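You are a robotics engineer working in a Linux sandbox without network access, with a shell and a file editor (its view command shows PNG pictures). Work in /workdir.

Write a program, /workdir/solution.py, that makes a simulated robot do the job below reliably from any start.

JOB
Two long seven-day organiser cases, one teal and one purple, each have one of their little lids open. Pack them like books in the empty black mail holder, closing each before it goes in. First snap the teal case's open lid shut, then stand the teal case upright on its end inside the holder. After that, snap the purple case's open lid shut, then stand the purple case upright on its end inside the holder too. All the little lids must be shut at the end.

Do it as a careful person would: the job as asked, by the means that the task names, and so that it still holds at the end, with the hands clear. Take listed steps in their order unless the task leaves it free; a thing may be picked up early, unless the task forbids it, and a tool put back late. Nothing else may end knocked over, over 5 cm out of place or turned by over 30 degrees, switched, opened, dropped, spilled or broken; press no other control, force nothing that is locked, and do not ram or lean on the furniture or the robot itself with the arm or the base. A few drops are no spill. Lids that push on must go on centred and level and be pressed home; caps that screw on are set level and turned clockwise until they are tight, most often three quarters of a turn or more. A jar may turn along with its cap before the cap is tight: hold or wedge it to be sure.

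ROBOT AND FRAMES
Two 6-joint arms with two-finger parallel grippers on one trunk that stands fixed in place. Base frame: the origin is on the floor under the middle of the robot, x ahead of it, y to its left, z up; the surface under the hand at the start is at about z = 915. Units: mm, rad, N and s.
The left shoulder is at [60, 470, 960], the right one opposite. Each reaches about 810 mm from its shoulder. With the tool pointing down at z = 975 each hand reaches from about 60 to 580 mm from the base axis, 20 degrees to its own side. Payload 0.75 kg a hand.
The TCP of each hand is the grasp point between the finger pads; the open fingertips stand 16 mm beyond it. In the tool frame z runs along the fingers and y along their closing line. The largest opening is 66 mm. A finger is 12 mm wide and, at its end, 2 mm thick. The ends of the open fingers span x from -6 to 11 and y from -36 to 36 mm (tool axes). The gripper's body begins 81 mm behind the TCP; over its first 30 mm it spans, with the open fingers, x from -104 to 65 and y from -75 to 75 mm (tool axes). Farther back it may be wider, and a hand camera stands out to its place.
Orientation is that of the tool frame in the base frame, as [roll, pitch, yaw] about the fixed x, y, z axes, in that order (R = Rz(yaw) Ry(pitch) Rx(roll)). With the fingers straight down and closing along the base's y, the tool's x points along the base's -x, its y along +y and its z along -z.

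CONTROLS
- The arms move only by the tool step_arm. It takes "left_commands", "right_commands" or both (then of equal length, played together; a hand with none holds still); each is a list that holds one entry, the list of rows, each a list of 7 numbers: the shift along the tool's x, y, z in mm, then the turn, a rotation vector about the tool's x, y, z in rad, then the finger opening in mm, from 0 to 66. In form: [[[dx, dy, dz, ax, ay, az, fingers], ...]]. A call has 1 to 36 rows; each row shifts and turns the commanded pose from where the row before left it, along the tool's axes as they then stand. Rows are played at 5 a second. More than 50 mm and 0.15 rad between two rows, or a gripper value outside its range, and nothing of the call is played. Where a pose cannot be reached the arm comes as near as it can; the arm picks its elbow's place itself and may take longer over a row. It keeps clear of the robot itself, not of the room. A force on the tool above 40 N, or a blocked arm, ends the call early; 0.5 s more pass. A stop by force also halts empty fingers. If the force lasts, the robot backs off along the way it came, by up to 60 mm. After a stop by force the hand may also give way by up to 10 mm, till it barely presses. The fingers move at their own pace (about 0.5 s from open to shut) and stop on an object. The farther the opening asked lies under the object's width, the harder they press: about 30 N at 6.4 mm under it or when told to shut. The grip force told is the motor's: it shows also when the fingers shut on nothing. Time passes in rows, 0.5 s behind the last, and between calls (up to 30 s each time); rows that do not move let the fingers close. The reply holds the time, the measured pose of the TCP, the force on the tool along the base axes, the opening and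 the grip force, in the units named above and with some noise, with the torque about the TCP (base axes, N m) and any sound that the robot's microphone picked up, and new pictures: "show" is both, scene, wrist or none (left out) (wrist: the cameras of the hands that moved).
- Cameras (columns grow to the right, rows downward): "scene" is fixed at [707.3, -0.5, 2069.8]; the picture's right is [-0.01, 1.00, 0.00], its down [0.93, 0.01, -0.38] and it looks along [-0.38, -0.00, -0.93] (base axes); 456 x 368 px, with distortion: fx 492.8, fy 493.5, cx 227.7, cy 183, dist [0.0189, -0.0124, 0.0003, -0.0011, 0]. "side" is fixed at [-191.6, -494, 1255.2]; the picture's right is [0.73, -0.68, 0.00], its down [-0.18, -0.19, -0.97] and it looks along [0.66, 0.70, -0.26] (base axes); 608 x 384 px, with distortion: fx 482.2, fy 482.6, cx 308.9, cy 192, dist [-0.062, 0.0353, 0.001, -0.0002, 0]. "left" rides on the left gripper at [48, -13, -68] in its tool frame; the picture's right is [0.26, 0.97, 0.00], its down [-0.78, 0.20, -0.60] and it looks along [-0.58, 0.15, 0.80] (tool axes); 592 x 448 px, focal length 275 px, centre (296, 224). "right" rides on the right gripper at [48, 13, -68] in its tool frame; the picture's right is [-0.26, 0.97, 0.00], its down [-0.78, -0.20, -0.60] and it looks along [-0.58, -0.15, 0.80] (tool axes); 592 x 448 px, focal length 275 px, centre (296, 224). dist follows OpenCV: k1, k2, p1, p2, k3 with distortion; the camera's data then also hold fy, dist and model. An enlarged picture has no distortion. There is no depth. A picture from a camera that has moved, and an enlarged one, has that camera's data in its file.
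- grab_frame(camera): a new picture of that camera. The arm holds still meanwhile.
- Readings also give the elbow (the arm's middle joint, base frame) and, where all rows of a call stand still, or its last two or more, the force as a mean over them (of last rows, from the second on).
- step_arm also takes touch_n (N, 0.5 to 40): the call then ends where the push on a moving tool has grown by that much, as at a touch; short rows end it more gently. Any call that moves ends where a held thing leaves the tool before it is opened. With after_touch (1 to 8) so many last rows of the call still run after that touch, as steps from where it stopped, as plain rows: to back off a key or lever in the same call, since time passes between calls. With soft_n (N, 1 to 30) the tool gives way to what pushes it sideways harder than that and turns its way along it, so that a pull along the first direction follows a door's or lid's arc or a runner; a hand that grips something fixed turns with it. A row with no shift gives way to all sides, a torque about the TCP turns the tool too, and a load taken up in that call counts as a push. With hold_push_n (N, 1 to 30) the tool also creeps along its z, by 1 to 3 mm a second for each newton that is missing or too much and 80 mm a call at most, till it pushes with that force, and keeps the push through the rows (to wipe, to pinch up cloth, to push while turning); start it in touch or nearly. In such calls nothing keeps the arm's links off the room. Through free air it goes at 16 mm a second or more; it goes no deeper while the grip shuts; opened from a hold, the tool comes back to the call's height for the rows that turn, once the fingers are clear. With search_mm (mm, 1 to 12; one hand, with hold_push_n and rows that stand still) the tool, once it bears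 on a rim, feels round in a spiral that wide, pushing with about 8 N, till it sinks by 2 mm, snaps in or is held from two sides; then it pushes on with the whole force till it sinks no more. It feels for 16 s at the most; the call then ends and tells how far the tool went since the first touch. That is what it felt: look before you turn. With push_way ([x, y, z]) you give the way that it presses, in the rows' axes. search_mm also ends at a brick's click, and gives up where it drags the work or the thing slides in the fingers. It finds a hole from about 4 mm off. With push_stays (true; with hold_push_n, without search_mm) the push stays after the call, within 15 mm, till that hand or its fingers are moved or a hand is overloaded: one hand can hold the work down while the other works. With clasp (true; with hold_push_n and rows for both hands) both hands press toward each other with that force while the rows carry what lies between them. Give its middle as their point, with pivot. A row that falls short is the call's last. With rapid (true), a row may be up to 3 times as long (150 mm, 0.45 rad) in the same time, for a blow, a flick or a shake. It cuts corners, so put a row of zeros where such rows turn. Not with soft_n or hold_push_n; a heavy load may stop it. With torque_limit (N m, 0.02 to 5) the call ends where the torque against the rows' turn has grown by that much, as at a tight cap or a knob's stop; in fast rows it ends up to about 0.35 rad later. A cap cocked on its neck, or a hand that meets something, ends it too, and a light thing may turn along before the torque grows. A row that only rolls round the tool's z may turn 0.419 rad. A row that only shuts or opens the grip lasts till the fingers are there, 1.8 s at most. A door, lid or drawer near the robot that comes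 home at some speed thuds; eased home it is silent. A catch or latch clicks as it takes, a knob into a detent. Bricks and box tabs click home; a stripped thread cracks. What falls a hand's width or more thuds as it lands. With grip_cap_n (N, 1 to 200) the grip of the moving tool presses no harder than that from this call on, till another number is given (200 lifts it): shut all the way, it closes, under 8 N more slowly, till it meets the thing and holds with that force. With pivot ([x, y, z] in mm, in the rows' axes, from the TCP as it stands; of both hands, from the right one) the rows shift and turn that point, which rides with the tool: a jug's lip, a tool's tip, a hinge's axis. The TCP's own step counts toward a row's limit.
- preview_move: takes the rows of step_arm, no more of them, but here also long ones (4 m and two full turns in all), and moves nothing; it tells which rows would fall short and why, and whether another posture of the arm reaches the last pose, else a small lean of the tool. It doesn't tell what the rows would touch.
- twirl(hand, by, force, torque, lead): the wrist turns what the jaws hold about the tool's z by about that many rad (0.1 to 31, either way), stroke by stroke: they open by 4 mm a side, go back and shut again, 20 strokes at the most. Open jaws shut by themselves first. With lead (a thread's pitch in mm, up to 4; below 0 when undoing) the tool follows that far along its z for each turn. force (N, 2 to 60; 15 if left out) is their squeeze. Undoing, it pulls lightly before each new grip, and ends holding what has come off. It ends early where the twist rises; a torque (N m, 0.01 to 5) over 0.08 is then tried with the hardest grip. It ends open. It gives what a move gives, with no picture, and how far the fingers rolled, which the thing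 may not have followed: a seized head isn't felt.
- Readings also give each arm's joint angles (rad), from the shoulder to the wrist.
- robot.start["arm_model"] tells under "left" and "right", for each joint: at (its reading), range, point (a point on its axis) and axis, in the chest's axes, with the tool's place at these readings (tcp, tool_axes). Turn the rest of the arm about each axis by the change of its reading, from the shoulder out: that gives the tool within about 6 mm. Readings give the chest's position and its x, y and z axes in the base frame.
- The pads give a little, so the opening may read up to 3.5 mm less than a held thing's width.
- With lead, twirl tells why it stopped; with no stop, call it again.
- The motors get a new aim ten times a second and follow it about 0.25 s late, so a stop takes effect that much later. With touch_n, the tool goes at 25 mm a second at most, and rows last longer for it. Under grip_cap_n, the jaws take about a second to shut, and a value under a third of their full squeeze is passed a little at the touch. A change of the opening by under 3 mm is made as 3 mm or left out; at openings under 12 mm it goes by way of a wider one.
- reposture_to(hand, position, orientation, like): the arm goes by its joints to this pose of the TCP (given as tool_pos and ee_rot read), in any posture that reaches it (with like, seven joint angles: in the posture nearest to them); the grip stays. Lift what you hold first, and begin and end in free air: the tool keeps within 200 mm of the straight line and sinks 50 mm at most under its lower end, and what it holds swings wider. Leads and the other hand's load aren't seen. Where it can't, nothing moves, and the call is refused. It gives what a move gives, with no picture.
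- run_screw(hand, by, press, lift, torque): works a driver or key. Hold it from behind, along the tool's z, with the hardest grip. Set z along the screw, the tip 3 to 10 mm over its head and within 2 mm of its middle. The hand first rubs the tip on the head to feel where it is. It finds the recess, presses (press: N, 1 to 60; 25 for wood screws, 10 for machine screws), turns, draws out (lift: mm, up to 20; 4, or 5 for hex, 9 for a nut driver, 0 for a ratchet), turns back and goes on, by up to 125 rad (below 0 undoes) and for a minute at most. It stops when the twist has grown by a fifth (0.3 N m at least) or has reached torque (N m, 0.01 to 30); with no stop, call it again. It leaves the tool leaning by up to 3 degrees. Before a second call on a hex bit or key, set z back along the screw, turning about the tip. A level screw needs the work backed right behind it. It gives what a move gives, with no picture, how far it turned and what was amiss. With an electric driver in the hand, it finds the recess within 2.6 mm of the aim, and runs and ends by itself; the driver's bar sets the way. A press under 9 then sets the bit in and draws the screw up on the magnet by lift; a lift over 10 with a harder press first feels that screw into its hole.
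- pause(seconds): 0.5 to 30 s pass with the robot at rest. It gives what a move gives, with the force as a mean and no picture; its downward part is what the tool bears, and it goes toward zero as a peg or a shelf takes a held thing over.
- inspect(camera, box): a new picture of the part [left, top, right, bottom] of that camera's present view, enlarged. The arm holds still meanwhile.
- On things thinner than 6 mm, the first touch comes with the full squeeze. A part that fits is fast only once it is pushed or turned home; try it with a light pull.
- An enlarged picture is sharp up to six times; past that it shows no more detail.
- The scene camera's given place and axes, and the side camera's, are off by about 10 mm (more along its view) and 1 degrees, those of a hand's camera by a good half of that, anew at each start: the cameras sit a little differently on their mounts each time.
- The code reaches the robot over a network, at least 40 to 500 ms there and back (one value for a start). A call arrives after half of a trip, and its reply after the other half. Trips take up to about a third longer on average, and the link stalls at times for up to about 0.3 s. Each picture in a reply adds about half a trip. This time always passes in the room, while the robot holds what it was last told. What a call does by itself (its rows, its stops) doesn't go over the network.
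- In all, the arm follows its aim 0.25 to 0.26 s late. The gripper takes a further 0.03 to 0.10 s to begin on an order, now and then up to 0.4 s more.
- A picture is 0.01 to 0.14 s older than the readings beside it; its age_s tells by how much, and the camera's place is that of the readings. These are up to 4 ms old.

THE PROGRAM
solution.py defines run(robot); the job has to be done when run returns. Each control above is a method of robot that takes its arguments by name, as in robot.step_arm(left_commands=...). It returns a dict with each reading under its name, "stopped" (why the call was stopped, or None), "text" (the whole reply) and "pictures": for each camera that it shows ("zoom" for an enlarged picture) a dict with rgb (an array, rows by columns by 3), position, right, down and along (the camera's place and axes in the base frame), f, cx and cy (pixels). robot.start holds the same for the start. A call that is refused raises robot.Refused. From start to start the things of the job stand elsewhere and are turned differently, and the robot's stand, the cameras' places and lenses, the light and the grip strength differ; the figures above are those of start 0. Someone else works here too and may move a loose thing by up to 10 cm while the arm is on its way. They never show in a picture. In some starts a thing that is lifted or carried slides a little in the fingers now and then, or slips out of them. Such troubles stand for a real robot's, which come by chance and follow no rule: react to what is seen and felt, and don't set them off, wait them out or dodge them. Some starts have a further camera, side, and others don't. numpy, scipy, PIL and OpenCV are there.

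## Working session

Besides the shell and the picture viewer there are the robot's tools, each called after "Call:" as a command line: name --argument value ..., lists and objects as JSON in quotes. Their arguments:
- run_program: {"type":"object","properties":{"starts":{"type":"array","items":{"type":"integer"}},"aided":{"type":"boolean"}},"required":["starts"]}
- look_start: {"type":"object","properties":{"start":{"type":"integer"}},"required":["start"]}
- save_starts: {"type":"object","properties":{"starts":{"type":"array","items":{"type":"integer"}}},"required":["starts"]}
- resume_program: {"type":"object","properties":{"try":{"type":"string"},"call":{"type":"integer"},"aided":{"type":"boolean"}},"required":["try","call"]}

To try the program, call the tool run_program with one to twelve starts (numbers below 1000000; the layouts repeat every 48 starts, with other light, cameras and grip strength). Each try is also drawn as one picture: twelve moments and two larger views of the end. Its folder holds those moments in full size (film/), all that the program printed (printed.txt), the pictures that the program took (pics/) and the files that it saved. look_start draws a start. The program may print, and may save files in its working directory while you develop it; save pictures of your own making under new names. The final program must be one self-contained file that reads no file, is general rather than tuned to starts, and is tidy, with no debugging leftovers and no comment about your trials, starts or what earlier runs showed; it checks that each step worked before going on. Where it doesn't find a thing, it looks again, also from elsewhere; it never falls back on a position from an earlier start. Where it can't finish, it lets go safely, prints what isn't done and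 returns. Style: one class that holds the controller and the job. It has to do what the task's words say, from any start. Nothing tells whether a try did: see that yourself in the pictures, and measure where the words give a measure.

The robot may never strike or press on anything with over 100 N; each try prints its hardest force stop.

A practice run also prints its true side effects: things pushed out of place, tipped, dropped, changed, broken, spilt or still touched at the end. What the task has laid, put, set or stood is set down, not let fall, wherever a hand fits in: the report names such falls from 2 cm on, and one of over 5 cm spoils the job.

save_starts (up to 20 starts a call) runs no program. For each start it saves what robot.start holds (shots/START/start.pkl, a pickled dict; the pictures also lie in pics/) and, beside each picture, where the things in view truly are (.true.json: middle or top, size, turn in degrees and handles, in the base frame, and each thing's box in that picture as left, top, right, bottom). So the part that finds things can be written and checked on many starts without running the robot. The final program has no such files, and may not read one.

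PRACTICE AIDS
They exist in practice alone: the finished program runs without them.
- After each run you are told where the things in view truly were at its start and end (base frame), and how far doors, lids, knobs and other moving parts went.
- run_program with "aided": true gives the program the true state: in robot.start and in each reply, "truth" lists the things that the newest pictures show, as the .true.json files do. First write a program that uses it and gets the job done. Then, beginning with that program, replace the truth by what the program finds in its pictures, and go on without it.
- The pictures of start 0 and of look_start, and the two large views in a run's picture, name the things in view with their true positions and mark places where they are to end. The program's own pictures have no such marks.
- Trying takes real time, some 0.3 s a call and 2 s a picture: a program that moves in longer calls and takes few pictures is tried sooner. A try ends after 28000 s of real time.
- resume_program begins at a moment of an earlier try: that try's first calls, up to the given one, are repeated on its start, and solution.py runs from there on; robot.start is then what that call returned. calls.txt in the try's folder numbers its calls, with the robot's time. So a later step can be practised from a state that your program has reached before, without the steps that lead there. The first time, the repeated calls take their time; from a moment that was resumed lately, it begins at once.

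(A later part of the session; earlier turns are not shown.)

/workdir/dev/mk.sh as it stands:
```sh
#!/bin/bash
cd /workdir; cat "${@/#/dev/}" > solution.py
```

```bash
cd /workdir; ls; wc -l src/*.py dev/*.py; cat src/mk.sh
```

```text
dev
pics
runs
shots
solution.py
src
start0
   317 src/geometry.py
   637 src/job.py
   412 src/planning.py
   430 src/vision.py
     9 dev/calls.py
    59 dev/col.py
    31 dev/dbg.py
    20 dev/exp1.py
    26 dev/exp2.py
    41 dev/exp3.py
    31 dev/f1.py
    30 dev/f2.py
    30 dev/f3.py
    16 dev/fric.py
    15 dev/fric2.py
    24 dev/fric3.py
    16 dev/graspinfo.py
    44 dev/harness.py
    51 dev/harness2.py
    15 dev/hist.py
    37 dev/kin.py
    12 dev/layouts.py
    72 dev/mock.py
    16 dev/mont.py
    32 dev/p1.py
    20 dev/p2.py
    23 dev/p3.py
    15 dev/p4.py
    21 dev/p5.py
    27 dev/pressinfo.py
    33 dev/rect.py
    59 dev/replay.py
    22 dev/skewfit.py
     7 dev/sub.py
    15 dev/summ.py
    16 dev/summ2.py
    16 dev/t10.py
    13 dev/t11.py
    19 dev/t12.py
    13 dev/t13.py
    11 dev/t2.py
     8 dev/t3.py
    15 dev/t4.py
    35 dev/t5.py
     6 dev/t6.py
    40 dev/t7.py
    20 dev/t8.py
    15 dev/t9.py
     6 dev/t_kin.py
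    92 dev/trace.py
    11 dev/truth.py
    32 dev/v1.py
    39 dev/v2.py
    13 dev/v3.py
    19 dev/v4.py
    15 dev/v5.py
   217 dev/vis.py
  3336 total
#!/bin/bash
# mk.sh [trace]
cd /workdir; cat src/geometry.py src/vision.py src/planning.py src/job.py > solution.py
for x in "$@"; do cat dev/$x.py >> solution.py; done
python -c "compile(open('solution.py').read(),'s','exec')"
```

```bash
cd /workdir; cat src/geometry.py; cat src/planning.py
```

```text
"""Shut the open lid of the teal and of the purple pill case and stand both in the mail holder.

Lengths are in mm, angles in rad, poses are 4x4 matrices in the robot's base frame.
A case's frame has x along it (Sunday to Saturday), y towards the hinges and z up from its underside.
The holder's frame has x along it, y towards its back plate and z up from the counter.
"""
from itertools import product
from types import SimpleNamespace as Record

import cv2
import numpy as np
from scipy.sparse.csgraph import dijkstra
from scipy.spatial.transform import Rotation

DEG = np.pi / 180
COUNTER_Z = 915.0
AHEAD = (350, 0)     # the middle of the area that is searched
COLOURS = ("teal", "purple")
MOST_STEPS, MOST_SETBACKS = 60, 14


# ---------------------------------------------------------------- poses and boxes

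def turn(axis, angle):
    """Rotation matrices about the x, y or z axis (0, 1, 2)."""
    angle = np.asarray(angle, float)
    i, j = (axis + 1) % 3, (axis + 2) % 3
    R = np.zeros(angle.shape + (3, 3))
    R[..., axis, axis] = 1
    R[..., i, i] = R[..., j, j] = np.cos(angle)
    R[..., j, i] = np.sin(angle)
    R[..., i, j] = -np.sin(angle)
    return R


def pose(R=np.eye(3), p=(0, 0, 0)):
    R, p = np.asarray(R, float), np.asarray(p, float)
    T = np.zeros(np.broadcast_shapes(R.shape[:-2], p.shape[:-1]) + (4, 4))
    T[..., :3, :3], T[..., :3, 3], T[..., 3, 3] = R, p, 1
    return T


def shift(x=0, y=0, z=0):
    return pose(p=np.stack(np.broadcast_arrays(x, y, z), -1))


def inv(T):
    R = T[..., :3, :3].swapaxes(-1, -2)
    return pose(R, -(R @ T[..., :3, 3:])[..., 0])


def apply(T, X):
    X = np.asarray(X, float)
    origin = T[..., :3, 3] if X.ndim == 1 else T[..., None, :3, 3]
    return X @ T[..., :3, :3].swapaxes(-1, -2) + origin


def twist(A, B):
    """The shift and the turn, along the base axes, that lead from pose A to pose B."""
    return np.r_[B[:3, 3] - A[:3, 3], Rotation.from_matrix(B[:3, :3] @ A[:3, :3].T).as_rotvec()]


def nudge(T, d):
    return pose(Rotation.from_rotvec(d[..., 3:]).as_matrix() @ T[:3, :3], T[:3, 3] + d[..., :3])


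def size_of(d):
    """A twist's size in mm; its turn counts as at the end of a case."""
    return max(np.linalg.norm(d[:3]), 120 * np.linalg.norm(d[3:]))


def grid(*axes):
    """All combinations of the given values, as one array for each axis."""
    return [a.ravel() for a in np.meshgrid(*axes, indexing="ij")]


def box(lo, hi, T=np.eye(4)):
    """A box as (pose of its middle, half sizes)."""
    lo, hi = np.array(lo, float), np.array(hi, float)
    return T @ pose(p=(lo + hi) / 2), (hi - lo) / 2


def moved(T, boxes):
    return [(T @ B, half) for B, half in boxes]


def gaps(P, radius, boxes):
    """The least distance between the boxes and each set of balls (P: ..., balls, 3)."""
    X = np.ascontiguousarray(np.moveaxis(P, -1, 0), np.float32)
    flat = X.reshape(3, -1)
    best = np.full(flat.shape[1], np.inf, np.float32)
    for T, half in boxes:
        B = inv(T).astype(np.float32)
        d = np.abs(B[:3, :3] @ flat + B[:3, 3:]) - half.astype(np.float32)[:, None]
        depth = np.minimum(np.maximum(np.maximum(d[0], d[1]), d[2]), 0)
        d = np.square(np.maximum(d, 0))
        best = np.minimum(best, np.sqrt(d[0] + d[1] + d[2]) + depth)
    return (best.reshape(P.shape[:-1]) - radius).min(-1)


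# ---------------------------------------------------------------- the things of the job

CASE_END, LID_PITCH, LIDS = 119.0, 34.0, 7
AJAR = 4.5 * DEG     # a lid that rests on its catch
CASE_SECTION = np.array([(22, 0), (22, 28), (-25, 39), (-30, 39), (-30, 26), (-22, 0)], float)
CASE_POINTS = np.array([(x, y, z) for x in np.linspace(-CASE_END, CASE_END, 17) for y, z in CASE_SECTION])
HOLDER_END, HOLDER_SIDE, WALL, RIM, PLATE, FLOOR = 100.0, 40.0, 3.0, 110.0, 250.0, 4.0


def title(name):
    return "the holder" if name == "holder" else f"the {name} case"


def resting_on(a, b):
    """A case's pose when it lies on the counter on corners a and b of its section."""
    y, z = CASE_SECTION[b] - CASE_SECTION[a]
    R = turn(0, -np.arctan2(z, y))
    return pose(R, (0, 0, -(CASE_POINTS @ R[2]).min()))


RESTS = np.array([resting_on(a, (a + 1) % 6) for a in (5, 0, 1, 4)])     # lids, tabs, underside or hinges on top


def face_up(T):
    """Which of the ways to rest comes nearest to a case's pose."""
    return int((RESTS[:, 2, :3] @ T[2, :3]).argmax())


def height_of(T):
    """How far a case's lowest point is above the counter."""
    return apply(T, CASE_POINTS)[..., 2].min(-1) - COUNTER_Z


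def rest_of(T):
    """What is left of a pose on the counter without its place and heading."""
    return pose(turn(2, -np.arctan2(T[1, 0], T[0, 0])) @ T[:3, :3], (0, 0, T[2, 3] - COUNTER_Z))


def lid_frame(i, angle=0.0):
    """Origin on the hinge of lid i; the lid extends along -y."""
    return pose(turn(0, -angle), (LID_PITCH * (i - 3), 22, 27))


def case_boxes(lids):
    """The body, then each lid and its tab; lids maps the open lids to their angles."""
    boxes = [box((-CASE_END, -22, 0), (CASE_END, 22, 26))]
    for i in range(LIDS):
        F = lid_frame(i, lids.get(i, 0.0))
        boxes += [box((-16.4, -52, -1), (16.4, 0, 1), F), box((-7, -51.8, 1), (7, -46.8, 12), F)]
    return boxes


def tab_boxes(lids):
    """What stands out above a case: its tabs and its open lids."""
    return [box((-17, -52, -1), (17, 0, 12), lid_frame(i, lids[i])) if i in lids else case_boxes({})[2 + 2 * i]
            for i in range(LIDS)]


def case_solid(T, lids=()):
    """A case's rough shape, as an obstacle."""
    boxes = [box((-CASE_END, -30, 0), (CASE_END, 22, 28)), box((-109, -30, 28), (109, -25, 39))]
    return moved(T, boxes + [tab_boxes(lids)[i] for i in lids])


def holder_solid(T=np.eye(4)):
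    """The pocket, taken as filled, and the back plate."""
    x, y = HOLDER_END, HOLDER_SIDE
    return [box((-x, -y, 0), (x, y - WALL, RIM), T), box((-x, y - WALL, 0), (x, y, PLATE), T)]


def holder_walls(T, thick=WALL):
    x, y = HOLDER_END - WALL, HOLDER_SIDE - WALL
    return [box((-x - thick, -y - thick, 0), (x + thick, -y, RIM), T),
            box((-x - thick, -y, 0), (-x, y, RIM), T), box((x, -y, 0), (x + thick, y, RIM), T),
            box((-HOLDER_END, y, 0), (HOLDER_END, y + thick, PLATE), T)]


def is_inside(K):
    """Whether the foot of a case at K, in the holder's frame, is in the pocket."""
    foot = min(apply(K, [(-CASE_END, 0, 13), (CASE_END, 0, 13)]), key=lambda end: end[2])
    return abs(foot[0]) < HOLDER_END and abs(foot[1]) < HOLDER_SIDE and foot[2] < RIM


def is_packed(K):
    """Whether a case at K, in the holder's frame, stands upright on the pocket's floor."""
    return is_inside(K) and abs(K[2, 0]) > np.cos(12 * DEG) and K[2, 3] < FLOOR + CASE_END + 20


# The workplace, in the frame of the holder where it is first seen, at the counter's corner.
COUNTER_FROM, COUNTER_TO = (-112, -700), (378, 33)
WORK_AREA = (-130, -330, 0), (330, 40, 40)
KEEP_OUT = [box((378, -700, -400), (900, 120, 900)),     # the fridge
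            box((-25, -900, 425), (400, -330, 900)),     # the wall cabinet
            box((0, -700, 0), (380, -340, 150)),         # tubes and bottles
            box((235, -450, 0), (380, -235, 190))]       # tall jars
ROBOT_STAND = [box((-400, -700, 700), (210, 700, 865)), box((-190, -40, 860), (-110, 40, 2000))]
UNSEEN = [box((-900, -900, 700), (300, -600, 2000)), box((-900, 720, 700), (300, 900, 2000)),
          box((-900, -900, 700), (-300, 900, 2000))]     # beside and behind the robot


def on_counter(P, margins=(0, 0, 0, 0)):
    """Whether points (x, y) of the workplace lie over the counter, so far inside its edges."""
    return (P > np.add(COUNTER_FROM, margins[:2])).all(-1) & (P < np.subtract(COUNTER_TO, margins[2:])).all(-1)


# ---------------------------------------------------------------- the arms

SHOULDER = {"left": np.array([60.0, 470, 960]), "right": np.array([60.0, -470, 960])}
MIRROR = {"left": np.array([-1.0, 1, 1, -1, 1, -1]), "right": np.ones(6)}
UPPER, CRANK, FORE, HAND = 300.0, 60.0, 300.0, 199.7
JOINT_MIN = np.array([-3.054, -1.815, 0.45, -3.054, 0.15, -3.054])   # clear of the stretched elbow and wrist
JOINT_MAX = np.array([3.054, 1.222, 2.9, 3.054, 2.199, 3.054])
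WIDE_OPEN = 66.0
DOWN = np.diag([1.0, -1, -1])     # a tool that points down
TIP_CORNERS = np.array([(x, y, 18) for x in (-3, 9) for y in (-2.5, 2.5)])     # of the shut fingers


def forward(side, q):
    """The tool's pose and the corners of the arm (shoulder, crank, elbow, wrist) for joint angles q."""
    a = np.moveaxis(np.asarray(q) * MIRROR[side], -1, 0)
    waist = turn(2, a[0])
    upper, fore = waist @ turn(1, a[1]), waist @ turn(1, a[1] + a[2])
    crank = SHOULDER[side] + UPPER * upper[..., 2]
    elbow = crank + CRANK * upper[..., 0]
    wrist = elbow + FORE * fore[..., 2]
    R = fore @ turn(2, a[3]) @ turn(1, a[4]) @ turn(2, a[5])
    return pose(R, wrist + HAND * R[..., 2]), (SHOULDER[side], crank, elbow, wrist)


def inverse(side, T):
    """Joint angles for tool poses, with the elbow up and the wrist bent forward; nan if out of reach."""
    upper, crank = np.hypot(UPPER, CRANK), np.arctan2(CRANK, UPPER)
    w = T[..., :3, 3] - HAND * T[..., :3, 2] - SHOULDER[side]
    d = np.linalg.norm(w, axis=-1)
    d = np.where((d > 60) & (d < upper + FORE), d, np.nan)
    waist = np.arctan2(w[..., 1], w[..., 0])
    lift = np.arccos(w[..., 2] / d) - np.arccos((upper ** 2 + d ** 2 - FORE ** 2) / (2 * upper * d)) - crank
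    bend = np.pi - np.arccos((upper ** 2 + FORE ** 2 - d ** 2) / (2 * upper * FORE)) + crank
    M = (turn(2, waist) @ turn(1, lift + bend)).swapaxes(-1, -2) @ T[..., :3, :3]
    wrist = (np.arctan2(M[..., 1, 2], M[..., 0, 2]), np.arccos(np.clip(M[..., 2, 2], -1, 1)),
             np.arctan2(M[..., 2, 1], -M[..., 2, 0]))
    return np.stack([waist, lift, bend, *wrist], -1) * MIRROR[side]


def tool_jacobian(side, q):
    """How the tool shifts and turns, along its own axes, as each joint (column) turns."""
    T = forward(side, q + 1e-4 * np.eye(7, 6))[0]
    return np.transpose([twist(np.eye(4), inv(T[6]) @ turned) for turned in T[:6]]) / 1e-4


def slack(side, q):
    """How far each joint's command has to lead it before it turns; the shoulder's friction grows with its load."""
    shoulder, _, _, wrist = forward(side, q)[1]
    return np.array([1, 5 + 0.02 * np.linalg.norm((wrist - shoulder)[:2]), 5, 1.5, 2.5, 2]) / 1000


def leeway(q):
    """How far joint angles stay inside their ranges."""
    return np.nan_to_num(np.minimum(q - JOINT_MIN, JOINT_MAX - q).min(-1), nan=-1)


def finger_balls(opening):
    """Both fingers as balls (x, y, z, radius) in the tool frame."""
    balls = []
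    for z in (16, 10, 4, -3, -11, -20, -30, -42, -55, -68):
        x0, x1 = np.interp(z, (-75, -52, 18), (-22, -27, -3)), np.interp(z, (-75, -45, 18), (26, 33, 9))
        y0, y1 = np.interp(z, (-55, 18), (6, 0)), np.interp(z, (-45, 18), (28, 2.5))
        r = max(2, (y1 - y0) / 2)
        for x, s in product(np.linspace(x0 + 0.8 * r, x1 - 0.8 * r, 3), (-1, 1)):
            balls.append((x, s * (opening + y0 + y1) / 2, z, r))
    return np.array(balls)


def palm_balls(side):
    """The gripper's rail, camera, motor, bracket and wrist as balls in the tool frame."""
    lens = 13 if side == "right" else -13
    balls = [(x, y, -87, 15) for x in (-11, 15) for y in np.linspace(-66, 66, 7)]
    balls += [(52 + x, lens + y, -78, 11) for x in (-4, 4) for y in (-4, 4)] + [(40, lens, -87, 14)]
    balls += [(x, 0, -117, 25) for x in (-20, -2)]
    balls += [(x, y, z, 17) for x, z in ((-55, -118), (-77, -120), (-100, -112)) for y in (-11, 11)]
    return np.array(balls + [(0, 0, z, 33) for z in (-150, -175, -200)], float)


def link_balls(corners):
    """The centres and radii of balls along the upper arm and the forearm."""
    shoulder, crank, elbow, wrist = (c[..., None, :] for c in corners)
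    t = np.linspace(0, 1, 13)[:, None]
    centres = np.concatenate([shoulder + t[2::2] * (crank - shoulder), elbow + t * (wrist - elbow)], -2)
    return centres, np.r_[np.full(6, 33.0), np.interp(t[:, 0], (0, 0.25, 0.55, 0.75), (38, 24, 24, 31))]


def arm_balls(side, q, opening, skew):
    """The centres and radii of balls that fill the arm and its hand, for joint angles q."""
    T, corners = forward(side, q)
    hand = np.vstack([finger_balls(opening), palm_balls(side)])
    links, radii = link_balls(corners)
    return np.concatenate([apply(T @ skew, hand[:, :3]), links], -2), np.r_[hand[:, 3], radii]


def arm_solid(side, q):
    """An arm's rough shape, as an obstacle."""
    T, (shoulder, crank, elbow, wrist) = forward(side, q)
    boxes = [box((-115, -80, -230), (65, 80, 20), T), box(shoulder - (100, 100, 100), shoulder + (100, 100, 40))]
    for a, b in ((shoulder, crank), (elbow, wrist)):
        R = Rotation.align_vectors(b - a, (0, 0, 1))[0].as_matrix()
        boxes.append(box((-40, -40, -40), (40, 40, 340), pose(R, a)))
    return boxes


def gaps_to_own_arm(P, radius, corners):
    """The least distance between balls at the hand and the arm's base, upper arm and forearm."""
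    shoulder, crank, elbow, wrist = (c[..., None, :] for c in corners)
    least = np.linalg.norm(P - shoulder + (0, 0, 40), axis=-1) - 110
    for a, b, r in ((shoulder, crank, 35), (elbow, wrist, 28)):
        t = np.clip(((P - a) * (b - a)).sum(-1, keepdims=True) / 300 ** 2, 0, 1)
        least = np.minimum(least, np.linalg.norm(P - a - t * (b - a), axis=-1) - r)
    return (least - radius).min(-1)


# ---------------------------------------------------------------- planning
# A plan's risk adds up how near it comes to obstacles and to the ends of the joints' ranges.

def risk_of(clearance):
    return np.exp(np.minimum((10 - clearance) / 5, 20))


def safest(plans):
    return min(plans, key=lambda plan: plan.risk)


def joints_for(arm, T):
    """Joint angles that bring the real hand to poses T; arm.skew leads from the read pose to the real one."""
    return inverse(arm.side, T @ inv(arm.skew))


def path_risk(arm, T, opening, world):
    """Risk of short tool paths T (paths, poses, 4, 4)."""
    q = joints_for(arm, T)
    room = leeway(q).min(1)
    room[~(np.abs(np.diff(q, axis=1)).max((1, 2), initial=0) < 1.2)] = -1
    ok = np.flatnonzero(room > 0.03)
    risk = np.full(len(T), np.inf)
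    fingers, palm = finger_balls(opening), palm_balls(arm.side)
    tips = np.interp(fingers[:, 2], (-10, 16), (2, 12))      # the tips are meant to come near the counter
    for part in np.array_split(ok, len(ok) // 300 + 1):
        corners = forward(arm.side, q[part])[1]
        links, radii = link_balls(corners)
        F, P = apply(T[part], fingers[:, :3]), apply(T[part], palm[:, :3])
        solid = world.fixed + world.holder + arm.avoid
        clear = [gaps(F, fingers[:, 3], solid + world.standing), gaps(F, fingers[:, 3] - tips, [world.counter]),
                 gaps(P, palm[:, 3], solid + world.standing + [world.counter]) - 3,
                 gaps(links, radii, solid + world.standing + [world.counter]) - 5,
< truncated lines 353-453 >
... > 55]
        best = 10.0
        for arm in arms:
            G, end, risk = grasp_choices(arm.side, 0, (-15, 0, 15, 105), ALONGS)
            best = min(best, (placings(arm, G, end, dict.fromkeys(free, 0), then)[0] + risk).min())
        costs.append(best)
    return dict(zip(SLOTS, np.subtract(costs, min(costs))))


def lying_places(face, world):
    """Poses in which a case can lie on the counter, clear of everything, at most a little over an edge."""
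    x, y, yaw = grid(np.arange(-40, 300, 20), np.arange(-290, -30, 15), np.arange(-180, 180, 15) * DEG)
    K = pose(turn(2, yaw), np.stack([x, y, 0 * x], -1)) @ RESTS[face]
    P = apply(K, CASE_POINTS)[..., :2]
    over = np.maximum(np.subtract(COUNTER_FROM, P), P - COUNTER_TO).max((1, 2))
    K = world.room @ K[over < 50]
    return K[gaps(apply(K, CASE_POINTS), 0, world.fixed + world.holder + world.lying) > 25]


def pick_table(arm, places, G, world):
    """The risk of each grasp G (columns) on a case at each of the places (rows)."""
    T = (places[:, None] @ G).reshape(-1, 4, 4)
    return path_risk(arm, pick_path(T), WIDE_OPEN, world).reshape(len(places), len(G))


def plan_relocation(arms, face, starts, goals, goal_risk, world):
    """For a case at each of the starts, the best way to lay it down at one of the goals."""
    plans = [Record(risk=np.inf) for _ in starts]
    for arm in arms:
        G, _, risk = grasp_choices(arm.side, face, STEEP, (0, *ALONGS))
        take = risk + pick_table(arm, starts, G, world)
        useful = np.argsort(take.min(0))[:40]
        G, take = G[useful], take[:, useful]
        leave = goal_risk[:, None] + pick_table(arm, goals, G, world) + DETOUR
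        q = joints_for(arm, goals[:, None] @ G)
        for i, K in enumerate(starts):
            total = take[i] + leave + 0.08 * np.nan_to_num(np.abs(q - joints_for(arm, K @ G)).sum(-1))
            goal, g = np.unravel_index(total.argmin(), total.shape)
            if total[goal, g] < plans[i].risk:
                plans[i] = Record(risk=total[goal, g], arm=arm, grasp=G[g], goal=goals[goal], path=None)
    return plans


def plan_standing(arms, face, K, slots, world):
    """The next step for the case at K: either a grasp from that face and a path into the holder, or, where
    that is less risky, a grasp and a goal on the counter from which it can be taken better."""
    best, options = Record(risk=np.inf), []
    for arm in arms:
        G, end, risk = grasp_choices(arm.side, face, LEANS, ALONGS)
        placing, paths = placings(arm, G, end, slots, world)
        risk = risk + placing
        total = risk + pick_table(arm, K[None], G, world)[0]
        options += [(risk[j], arm, G[j]) for j in np.argsort(risk)[:8] if risk[j] < 20]
        j = total.argmin()
        if total[j] < best.risk:
            best = Record(risk=total[j], arm=arm, grasp=G[j], goal=None, path=paths[j])
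    floor = min([r for r, _, _ in options], default=np.inf) + 0.5
    if best.risk <= floor + DETOUR:
        return best
    places = lying_places(face, world)
    risk = np.min([r + pick_table(arm, places, G[None], world)[:, 0] for r, arm, G in options], 0)
    top = np.argsort(risk)[:200]
    best = safest([best] + plan_relocation(arms, face, K[None], places[top], risk[top], world))
    if best.risk <= floor + 5 * DETOUR:
        return best
    stops = places[np.linspace(0, len(places) - 1, 90).astype(int)]
    onward = np.array([plan.risk for plan in plan_relocation(arms, face, stops, places[top], risk[top], world)])
    return safest([best] + plan_relocation(arms, face, K[None], stops, onward, world))


def stroke_poses(paths):
    """Poses of the shut hand, in many attitudes, in which its lowest point follows one of the paths."""
    path, back, along, yaw = grid(np.arange(len(paths)), np.arange(-30, 46, 15) * DEG, np.arange(-45, 46, 15) * DEG,
                                  np.arange(0, 360, 30) * DEG)
    R = turn(0, -back) @ turn(1, along) @ turn(2, yaw) @ DOWN
    corners = TIP_CORNERS @ R.swapaxes(-1, -2)
    weights = np.exp(-corners[..., 2:] / 0.7)
    return pose(R[:, None], np.array(paths)[path] - (weights * corners).sum(1)[:, None] / weights.sum(1)[:, None])


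def finger_risk(G, boxes):
    """Risk that the shut fingers brush the boxes on paths G."""
    fingers = finger_balls(0)
    return risk_of(gaps(apply(G, fingers[:, :3]), fingers[:, 3], boxes).min(1) + 8)


def best_stroke(arms, K, G, cost, world):
    """The least risky of the strokes G on a case at K: an arm and its poses in the case's frame."""
    cost = cost + 3 * (1 + G[:, 0, 2, 2])      # a leaning hand yields sideways as it presses
    plans = []
    for arm in arms:
        risk = cost + path_risk(arm, K @ G, 0, world) + path_risk(arm, K @ G[:, :1], WIDE_OPEN, world)
        plans.append(Record(risk=risk.min(), arm=arm, path=G[risk.argmin()]))
    return safest(plans)


def plan_closing(arms, K, lids, world):
    """A stroke that ends on the front of the first open lid; it starts behind the lid if that stands up."""
    i = min(lids)
    if lids[i] > 15 * DEG:
        paths = [[(y, 112), (y, 62), (15, 60), (0, 56), (-8, 48), (-12, 40), (-15, 35)] for y in (30, 42, 54)]
    else:
        paths = [[(-15, 112), (-15, 62), (-15, 35)]]
    G = stroke_poses([[(LID_PITCH * (i - 3), y, z) for y, z in path] for path in paths])
    forwards, others = -G[:, 0, 1, 2], tab_boxes(lids)[:i] + tab_boxes(lids)[i + 1:]
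    G[:, -1, 1, 3] += 8 * forwards      # a hand that points forwards would tip the case sooner
    cost = (4 * np.maximum(-forwards, 0) + 0.2 * G[:, 0, 1, 0] ** 2 + 0.1 * G[:, 0, 0, 0] * np.sign(i - 3)
            + finger_risk(G[:, :2], case_solid(np.eye(4), lids)) + finger_risk(shift(z=-7) @ G[:, -1:], others))
    return best_stroke(arms, K, G, cost, world)


def awkwardness(arms, K, lids, world):
    """The least risk in shutting the open lids of a case at K and in picking it up."""
    picks = []
    for arm in arms:
        G, _, risk = grasp_choices(arm.side, 0, STEEP, (0, *ALONGS))
        picks.append((risk + pick_table(arm, K[None], G, world)[0]).min())
    return min(picks) + (plan_closing(arms, K, lids, world).risk if lids else 0)


def plan_dragging(arms, K, lids, world):
    """A stroke that draws a case along the counter to a less awkward place; None if that isn't worth it."""
    best, limit = None, min(awkwardness(arms, K, lids, world), TOO_RISKY) - 2 * DETOUR
    solid, P = world.fixed + world.holder + world.lying, apply(K, CASE_POINTS)
    for length, heading in product((30, 55, 85), np.arange(0, 360, 30) * DEG):
        way, toll = length * np.array([np.cos(heading), np.sin(heading), 0]), length / 100
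        if limit < toll + 1:
            break
        clear = gaps(P + np.linspace(0, 1, 6)[:, None, None] * (K[:3, :3] @ way), 0, solid)
        goal = K @ shift(*way)
        if clear.min() < min(clear[0] - 1, 12) or not on_counter((inv(world.room) @ goal)[:2, 3], [70] * 4):
            continue
        risk = toll + awkwardness(arms, goal, lids, world)
        if risk < limit:
            spots = [np.array([LID_PITCH * (i - 3), -6 * np.sin(heading), 28]) for i in range(1, 6) if i not in lids]
            G = stroke_poses([[spot + (0, 0, 84), spot + (0, 0, 34), spot + (0, 0, 7), spot + way,
                               spot + way + (0, 0, 84)] for spot in spots])
            cost = finger_risk(shift(z=-7) @ G[:, 1:3], tab_boxes(lids)) + (G[:, 2, 0, 3] / 150) ** 2
            plan = best_stroke(arms, K, G, cost, world)
            if risk + plan.risk < limit:
                best, limit = Record(arm=plan.arm, path=plan.path[:3], way=K[:3, :3] @ way), risk + plan.risk
    return best


def plan_overlook(arm, lens, spot, world):
    """The least risky pose from which a hand's camera has a good view of a spot."""
    x, y, z, pitch, yaw = grid((-80, 0, 80, 160), (-110, -170, -230), (170, 230, 290), np.array([0, 30, 60]) * DEG,
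                               np.arange(0, 360, 30) * DEG)
    T = world.room @ pose(turn(2, yaw) @ turn(1, -pitch) @ DOWN, np.c_[x, y, z])
    X = apply(inv(T @ lens), spot)
    risk = path_risk(arm, T[:, None], WIDE_OPEN, world) + 4 * np.arccos(X[:, 2] / np.linalg.norm(X, axis=1)) ** 2
    return Record(risk=risk.min(), arm=arm, pose=T[risk.argmin()])


def clearances(arm, q, load, world):
    """How far postures q keep the arm, and a case held at 'load' in the tool frame, from everything."""
    solid = world.fixed + world.holder + world.standing + world.lying + [world.counter] + arm.avoid
    T, corners = forward(arm.side, q)
    palm = palm_balls(arm.side)[:-3]
    least = np.minimum(gaps(*arm_balls(arm.side, q, arm.opening, arm.skew), solid),
                       gaps_to_own_arm(apply(T, palm[:, :3]), palm[:, 3], corners) + 18)
    if load is not None:
        P = apply(T @ arm.skew @ load, CASE_POINTS)
        least = np.minimum(least, np.minimum(gaps(P, 0, solid), gaps_to_own_arm(P, 0, corners)))
    return least


JOINT_REACH = np.array([500, 450, 400, 220, 280, 150])     # about how far a joint's turn moves things, per rad


def joint_line(a, b, step):
    n = int(np.linalg.norm((b - a) * JOINT_REACH) / step) + 1
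    return a + np.linspace(0, 1, n + 1)[1:, None] * (b - a)


def travel_toll(arm, q, load, world):
    """What it costs to pass through postures q, and their clearances."""
    clear = clearances(arm, q, load, world)
    toll = 1 + np.exp(np.minimum((22 - clear) / 5, 12))
    toll += np.clip(-gaps(*arm_balls(arm.side, q, 0, arm.skew), UNSEEN) / 10, 0, 10)
    if load is not None:      # should the case slip, the counter is to be close under it
        middle = (inv(world.room) @ forward(arm.side, q)[0] @ load)[:, :3, 3]
        inside = np.minimum(middle[:, :2] - COUNTER_FROM, COUNTER_TO - middle[:, :2]).min(1)
        toll += np.clip((50 - inside) / 25, 0, 6) + middle[:, 2] / 200
    return toll, clear


def stopovers(arm, way, rng):
    """Postures that a better way may lead through: behind the ends of this one, above it and all round it."""
    ends = forward(arm.side, way[[0, -1]])[0]
    along = rng.choice(np.vstack([joint_line(a, b, 20) for a, b in zip(way, way[1:])]), 150)
    scatter = rng.normal(0, (0.3, 0.3, 0.3, 0.5, 0.4, 0.5), along.shape) * rng.random((len(along), 1))
    poses = [[T @ shift(z=-d) for T in ends for d in (25, 60, 110)]]
    poses += [shift(z=np.array([25, 60, 110, 170, 240, 320])) @ T for T in ends]
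    for T in [*ends] * 25 + [*forward(arm.side, along)[0]]:
        poses += [[nudge(T, rng.normal((0, 0, 200, 0, 0, 0), (90, 90, 110, 0.3, 0.3, 0.3)) * rng.random())]]
    q = np.vstack([inverse(arm.side, np.vstack(poses)), along + scatter])
    return q[leeway(q) > np.clip(leeway(way[0]), 0, 0.05)]


def any_way(start, goal, is_free, rng):
    """Grow a tree of free moves from each end till the two meet; the postures on the way, or None."""
    low = np.maximum(np.minimum(start, goal) - 1.2, JOINT_MIN + 0.05)
    high = np.minimum(np.maximum(start, goal) + 1.2, JOINT_MAX - 0.05)
    trees = [[[start]], [[goal]]]      # each holds the chains of postures from its root
    for step in range(1200):
        target, tips = rng.uniform(low, high), {}
        for k in (step % 2, 1 - step % 2):
            chain = trees[k][np.linalg.norm(([c[-1] for c in trees[k]] - target) * JOINT_REACH, axis=1).argmin()]
            line = joint_line(chain[-1], target, 12)[:None if tips else 20]
            free = np.cumprod(is_free(line)).sum()
            if free < min(len(line), 3):
                break
            target = line[-1] if free == len(line) else line[free - 2]
            tips[k] = chain + [target]
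            trees[k].append(tips[k])
            if len(tips) == 2 and free == len(line):
                return np.array(tips[0] + tips[1][-2::-1])
    return None


def plan_travel(arm, start, goal, load, world):
    """Postures from start to goal on a short way that keeps clear of everything; None if there is none."""
    rng = np.random.default_rng(len(world.shunned))
    allowed = min(clearances(arm, np.array([start, goal]), load, world).min() - 3, 6)

    def improved(way):
        q = stopovers(arm, way, rng)
        q = np.vstack([way, q[clearances(arm, q, load, world) > 8]])
        length = np.linalg.norm((q[:, None] - q) * JOINT_REACH, axis=-1)
        tolls = travel_toll(arm, q, load, world)[0]
        cost = 30 + length * (tolls[:, None] + tolls) / 2 * np.maximum(length / 400, 1)
        tried = np.eye(len(q), dtype=bool)
        best = list(range(len(way)))
        for step in range(151):      # legs are tried only as they come to lie on the cheapest way
            legs = [(a, b) for a, b in zip(best, best[1:]) if not tried[a, b]]
            for a, b in legs:
                tolls, clear = travel_toll(arm, joint_line(q[a], q[b], 12), load, world)
                cost[a, b] = cost[b, a] = 30 + length[a, b] * tolls.mean() * (1 if clear.min() > allowed else 1e6)
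                tried[a, b] = tried[b, a] = True
            known = cost if step < 150 else np.where(tried, cost, np.inf)
            before, best = dijkstra(known, indices=len(way) - 1, return_predecessors=True)[1], [0]
            while best[-1] != len(way) - 1:
                best.append(before[best[-1]])
            if tried[best[:-1], best[1:]].all():
                return q[best]

    def least_clearance(way):
        return min(clearances(arm, joint_line(a, b, 12), load, world).min() for a, b in zip(way, way[1:]))

    way = improved(np.array([start, goal]))
    if least_clearance(way) <= allowed:
        way = any_way(start, goal, lambda q: clearances(arm, q, load, world) > allowed + 2, rng)
        if way is None:
            return None
        way = improved(way)
    for _ in range(3):
        if len(way) > 3 or least_clearance(way) < allowed + 12:
            way = improved(way)
    return way


def resting_posture(arm, now, eyes, world):
    """A posture over the robot's own table that is out of the way of the work and of the cameras' view of it."""
    x, y, z, pitch = grid(np.arange(-40, 200, 40), np.arange(130, 340, 40), (1000, 1060, 1120), np.array([0, 30, 60]) * DEG)
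    spots = np.c_[x, y * np.sign(SHOULDER[arm.side][1]), z]
    way = spots - SHOULDER[arm.side]
    q = inverse(arm.side, pose(turn(2, np.arctan2(way[:, 1], way[:, 0])) @ turn(1, np.pi - pitch), spots))
    q = q[leeway(q) > 0.15]
    centres, radii = arm_balls(arm.side, q, WIDE_OPEN, arm.skew)
    work = apply(world.room, np.array([(0, 0, 200), (-80, -40, 100), (0, -230, 0), (200, -100, 0), (0, -150, 200)]))
    cost = travel_toll(arm, q, None, world)[0] + 0.1 * np.abs(q - now).sum(1)
    cost += 5 * np.exp(-gaps(centres, radii, [box((-200, -330, 0), (300, 40, 400), world.room)]) / 60)
    for eye, spot in product(eyes, work):
        line = (spot - eye) / np.linalg.norm(spot - eye)
        cost += 0.5 * np.exp(-np.maximum((np.linalg.norm(np.cross(centres - eye, line), axis=-1) - radii).min(1), 0) / 30)
    return q[cost.argmin()]
```

```bash
cd /workdir; sed -n 28,140p src/planning.py
```

```text
    for part in np.array_split(ok, len(ok) // 300 + 1):
        corners = forward(arm.side, q[part])[1]
        links, radii = link_balls(corners)
        F, P = apply(T[part], fingers[:, :3]), apply(T[part], palm[:, :3])
        solid = world.fixed + world.holder + arm.avoid
        clear = [gaps(F, fingers[:, 3], solid + world.standing), gaps(F, fingers[:, 3] - tips, [world.counter]),
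                 gaps(P, palm[:, 3], solid + world.standing + [world.counter]) - 3,
                 gaps(links, radii, solid + world.standing + [world.counter]) - 5,
                 gaps_to_own_arm(P[..., :-3, :], palm[:-3, 3], corners) + 8]
        if world.lying:
            clear += [gaps(F, fingers[:, 3], world.lying) + 8, gaps(P, palm[:, 3], world.lying)]
        risk[part] = sum(risk_of(c.min(1)) for c in clear)
    risk[ok] += np.exp((0.05 - room[ok]) / 0.08) + np.exp((0.09 - room[ok]) / 0.025)
    for S in world.shunned:
        alike = np.einsum("...ij,ij", T[..., :3, :3], S[:3, :3]) > 2.96
        risk += 2 * (alike & (np.linalg.norm(T[..., :3, 3] - S[:3, 3], axis=-1) < 25)).any(1)
    return risk


# For each face of a case that may be on top: the grasp's place across it, its height, and that of a level hand.
GRIPS = ((-4, 24, 26), (17, 2, 4), (0, -1, -6), (-15, 8, 8))


def grasp_choices(side, face, leans, alongs):
    """Grasps from a face of a case that clear it with the palm, their top ends, and what each adds to the risk.
    A grasp lies 'along' from the middle towards the end (+-1) that is to be on top, and leans towards it."""
    end, roll, lean, along = grid((1, -1), (0, np.pi), np.array(leans) * DEG, alongs)
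    across, steep, level = GRIPS[face]
    spot = np.c_[end * along, 0 * end + across, steep + (level - steep) * np.sin(lean) ** 2]
    G = pose(turn(0, face * np.pi / 2)) @ pose(turn(1, end * lean) @ turn(2, roll) @ DOWN, spot) @ shift(-3)
    palm = palm_balls(side)
    risk = risk_of(gaps(apply(G, palm[:, :3]), palm[:, 3], case_solid(np.eye(4))))
    ok = (risk < 1) & ((along > 0) | (end > 0))
    return G[ok], end[ok], (risk + 0.1 * (along / 100) ** 2 + 0.1 * np.sin(lean) ** 2)[ok]


def pick_path(T):
    """Poses of an approach and a lift for grasps T; a case is lifted higher out of the holder."""
    lift = np.where(T[..., 2, 3] > COUNTER_Z + RIM, RIM + 20, 50)
    return np.stack([T @ shift(z=-55), T, shift(z=lift) @ T], -3)


def standing_pose(end, facing, x, y):
    """A case on its end on the holder's floor, its underside facing the given way, centred on (x, y)."""
    end, facing, x, y = np.broadcast_arrays(end, facing, x, y)
    R = turn(2, facing) @ turn(0, (end < 0) * np.pi) @ turn(1, -np.pi / 2)
    section = CASE_SECTION @ R[..., :2, 1:].swapaxes(-1, -2)
    middle = (section.max(-2) + section.min(-2)) / 2
    return pose(R, np.stack([x - middle[..., 0], y - middle[..., 1], np.full(x.shape, FLOOR + CASE_END)], -1))


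def entry_path(K, tilt):
    """A case's poses, in the holder's frame, from above the rim down to the standing poses K. It starts
    tilted along the holder by 'tilt', with its foot kept off the end wall, and straightens as it sinks."""
    rim = RIM - FLOOR
    lift = np.array([rim + 32, rim + 18, rim - 5, rim - 35, rim - 65, 15, 0])
    angle = np.asarray(tilt)[..., None] * np.array([1, 1, 0.85, 0.6, 0.3, 0, 0])
    way = np.sign(tilt)[..., None]
    section = apply(K, CASE_POINTS[:6])[..., 0]
    middle, half = (section.max(-1) + section.min(-1))[..., None] / 2, np.ptp(section, axis=-1)[..., None] / 2
    lift = lift + half * np.abs(np.sin(angle))
    reach = way * middle + np.maximum(rim - lift, 0) * np.abs(np.tan(angle)) + half / np.cos(angle)
    back = np.maximum(reach - np.maximum(HOLDER_END - WALL - 14, way * middle + half), 0)
    back[..., :2] = back[..., 2:3]
    return (shift(middle - way * back, 0, FLOOR + lift) @ pose(turn(1, angle))
            @ shift(-middle, 0, -FLOOR) @ K[..., None, :, :])


def place_risk(arm, G, path, world):
    """Risk of taking a case, held at G, along paths (paths, poses, 4, 4) into the holder and backing off."""
    T = path @ G[..., None, :, :]
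    risk = path_risk(arm, np.concatenate([T, T[:, -1:] @ shift(z=-45)], 1), WIDE_OPEN - 2, world)
    ok = np.isfinite(risk)
    walls = holder_walls(world.H, 15) + world.standing
    risk[ok] += risk_of(gaps(apply(path[ok], CASE_POINTS), 0, walls).min(1) + 2)
    return risk


def placings(arm, G, end, slots, world):
    """For each grasp, the least risky way to stand the case at one of the slots: risks and the case's paths."""
    g, facing, slot, y = grid(np.arange(len(G)), np.arange(-180, 180, 10) * DEG, np.arange(len(slots)), (0, -7))
    K = standing_pose(end[g], facing, np.array(list(slots))[slot], y)
    bias = 0.3 * np.cos(facing) ** 2 + np.array(list(slots.values()))[slot]
    ok = leeway(joints_for(arm, world.H @ K @ G[g])) > 0.03
    g, K, bias = g[ok], K[ok], bias[ok]
    first = path_risk(arm, (world.H @ K @ G[g])[:, None], WIDE_OPEN - 2, world) + bias
    first += risk_of(gaps(apply(world.H @ K, CASE_POINTS), 0, holder_walls(world.H, 15) + world.standing) + 2)
    keep = [i for k in range(len(G)) for i in sorted(np.flatnonzero((g == k) & (first < 12)), key=first.__getitem__)[:10]]
    i, tilt = grid(np.array(keep, int), np.array([0, -15, 15, -30, 30, -45, 45]) * DEG)
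    paths = world.H @ entry_path(K[i], tilt)
    risks = place_risk(arm, G[g[i]], paths, world) + bias[i] + 0.8 * np.abs(tilt)
    risk, path = np.full(len(G), np.inf), np.zeros((len(G),) + paths.shape[1:])
    for j in np.argsort(-risks):
        risk[g[i[j]]], path[g[i[j]]] = risks[j], paths[j]
    return risk, path


STEEP, ALONGS = (-30, -15, 0, 15, 30, 45), (34, 68, 102)
LEANS = STEEP + (60, 75, 90, 97, 105, 112)
SLOTS = (-62, -35, -5, 25, 58)
DETOUR, TOO_RISKY = 1.0, 60.0


def slot_costs(arms, world):
    """For each slot, the risk that a case standing there leaves for the next one."""
    costs = []
    for x in SLOTS:
        then = Record(**{**vars(world), "lying": [], "standing": [box((x - 29, -26, 0), (x + 29, 26, 242), world.H)]})
        free = [other for other in SLOTS if abs(other - x) > 55]
        best = 10.0
        for arm in arms:
            G, end, risk = grasp_choices(arm.side, 0, (-15, 0, 15, 105), ALONGS)
            best = min(best, (placings(arm, G, end, dict.fromkeys(free, 0), then)[0] + risk).min())
```

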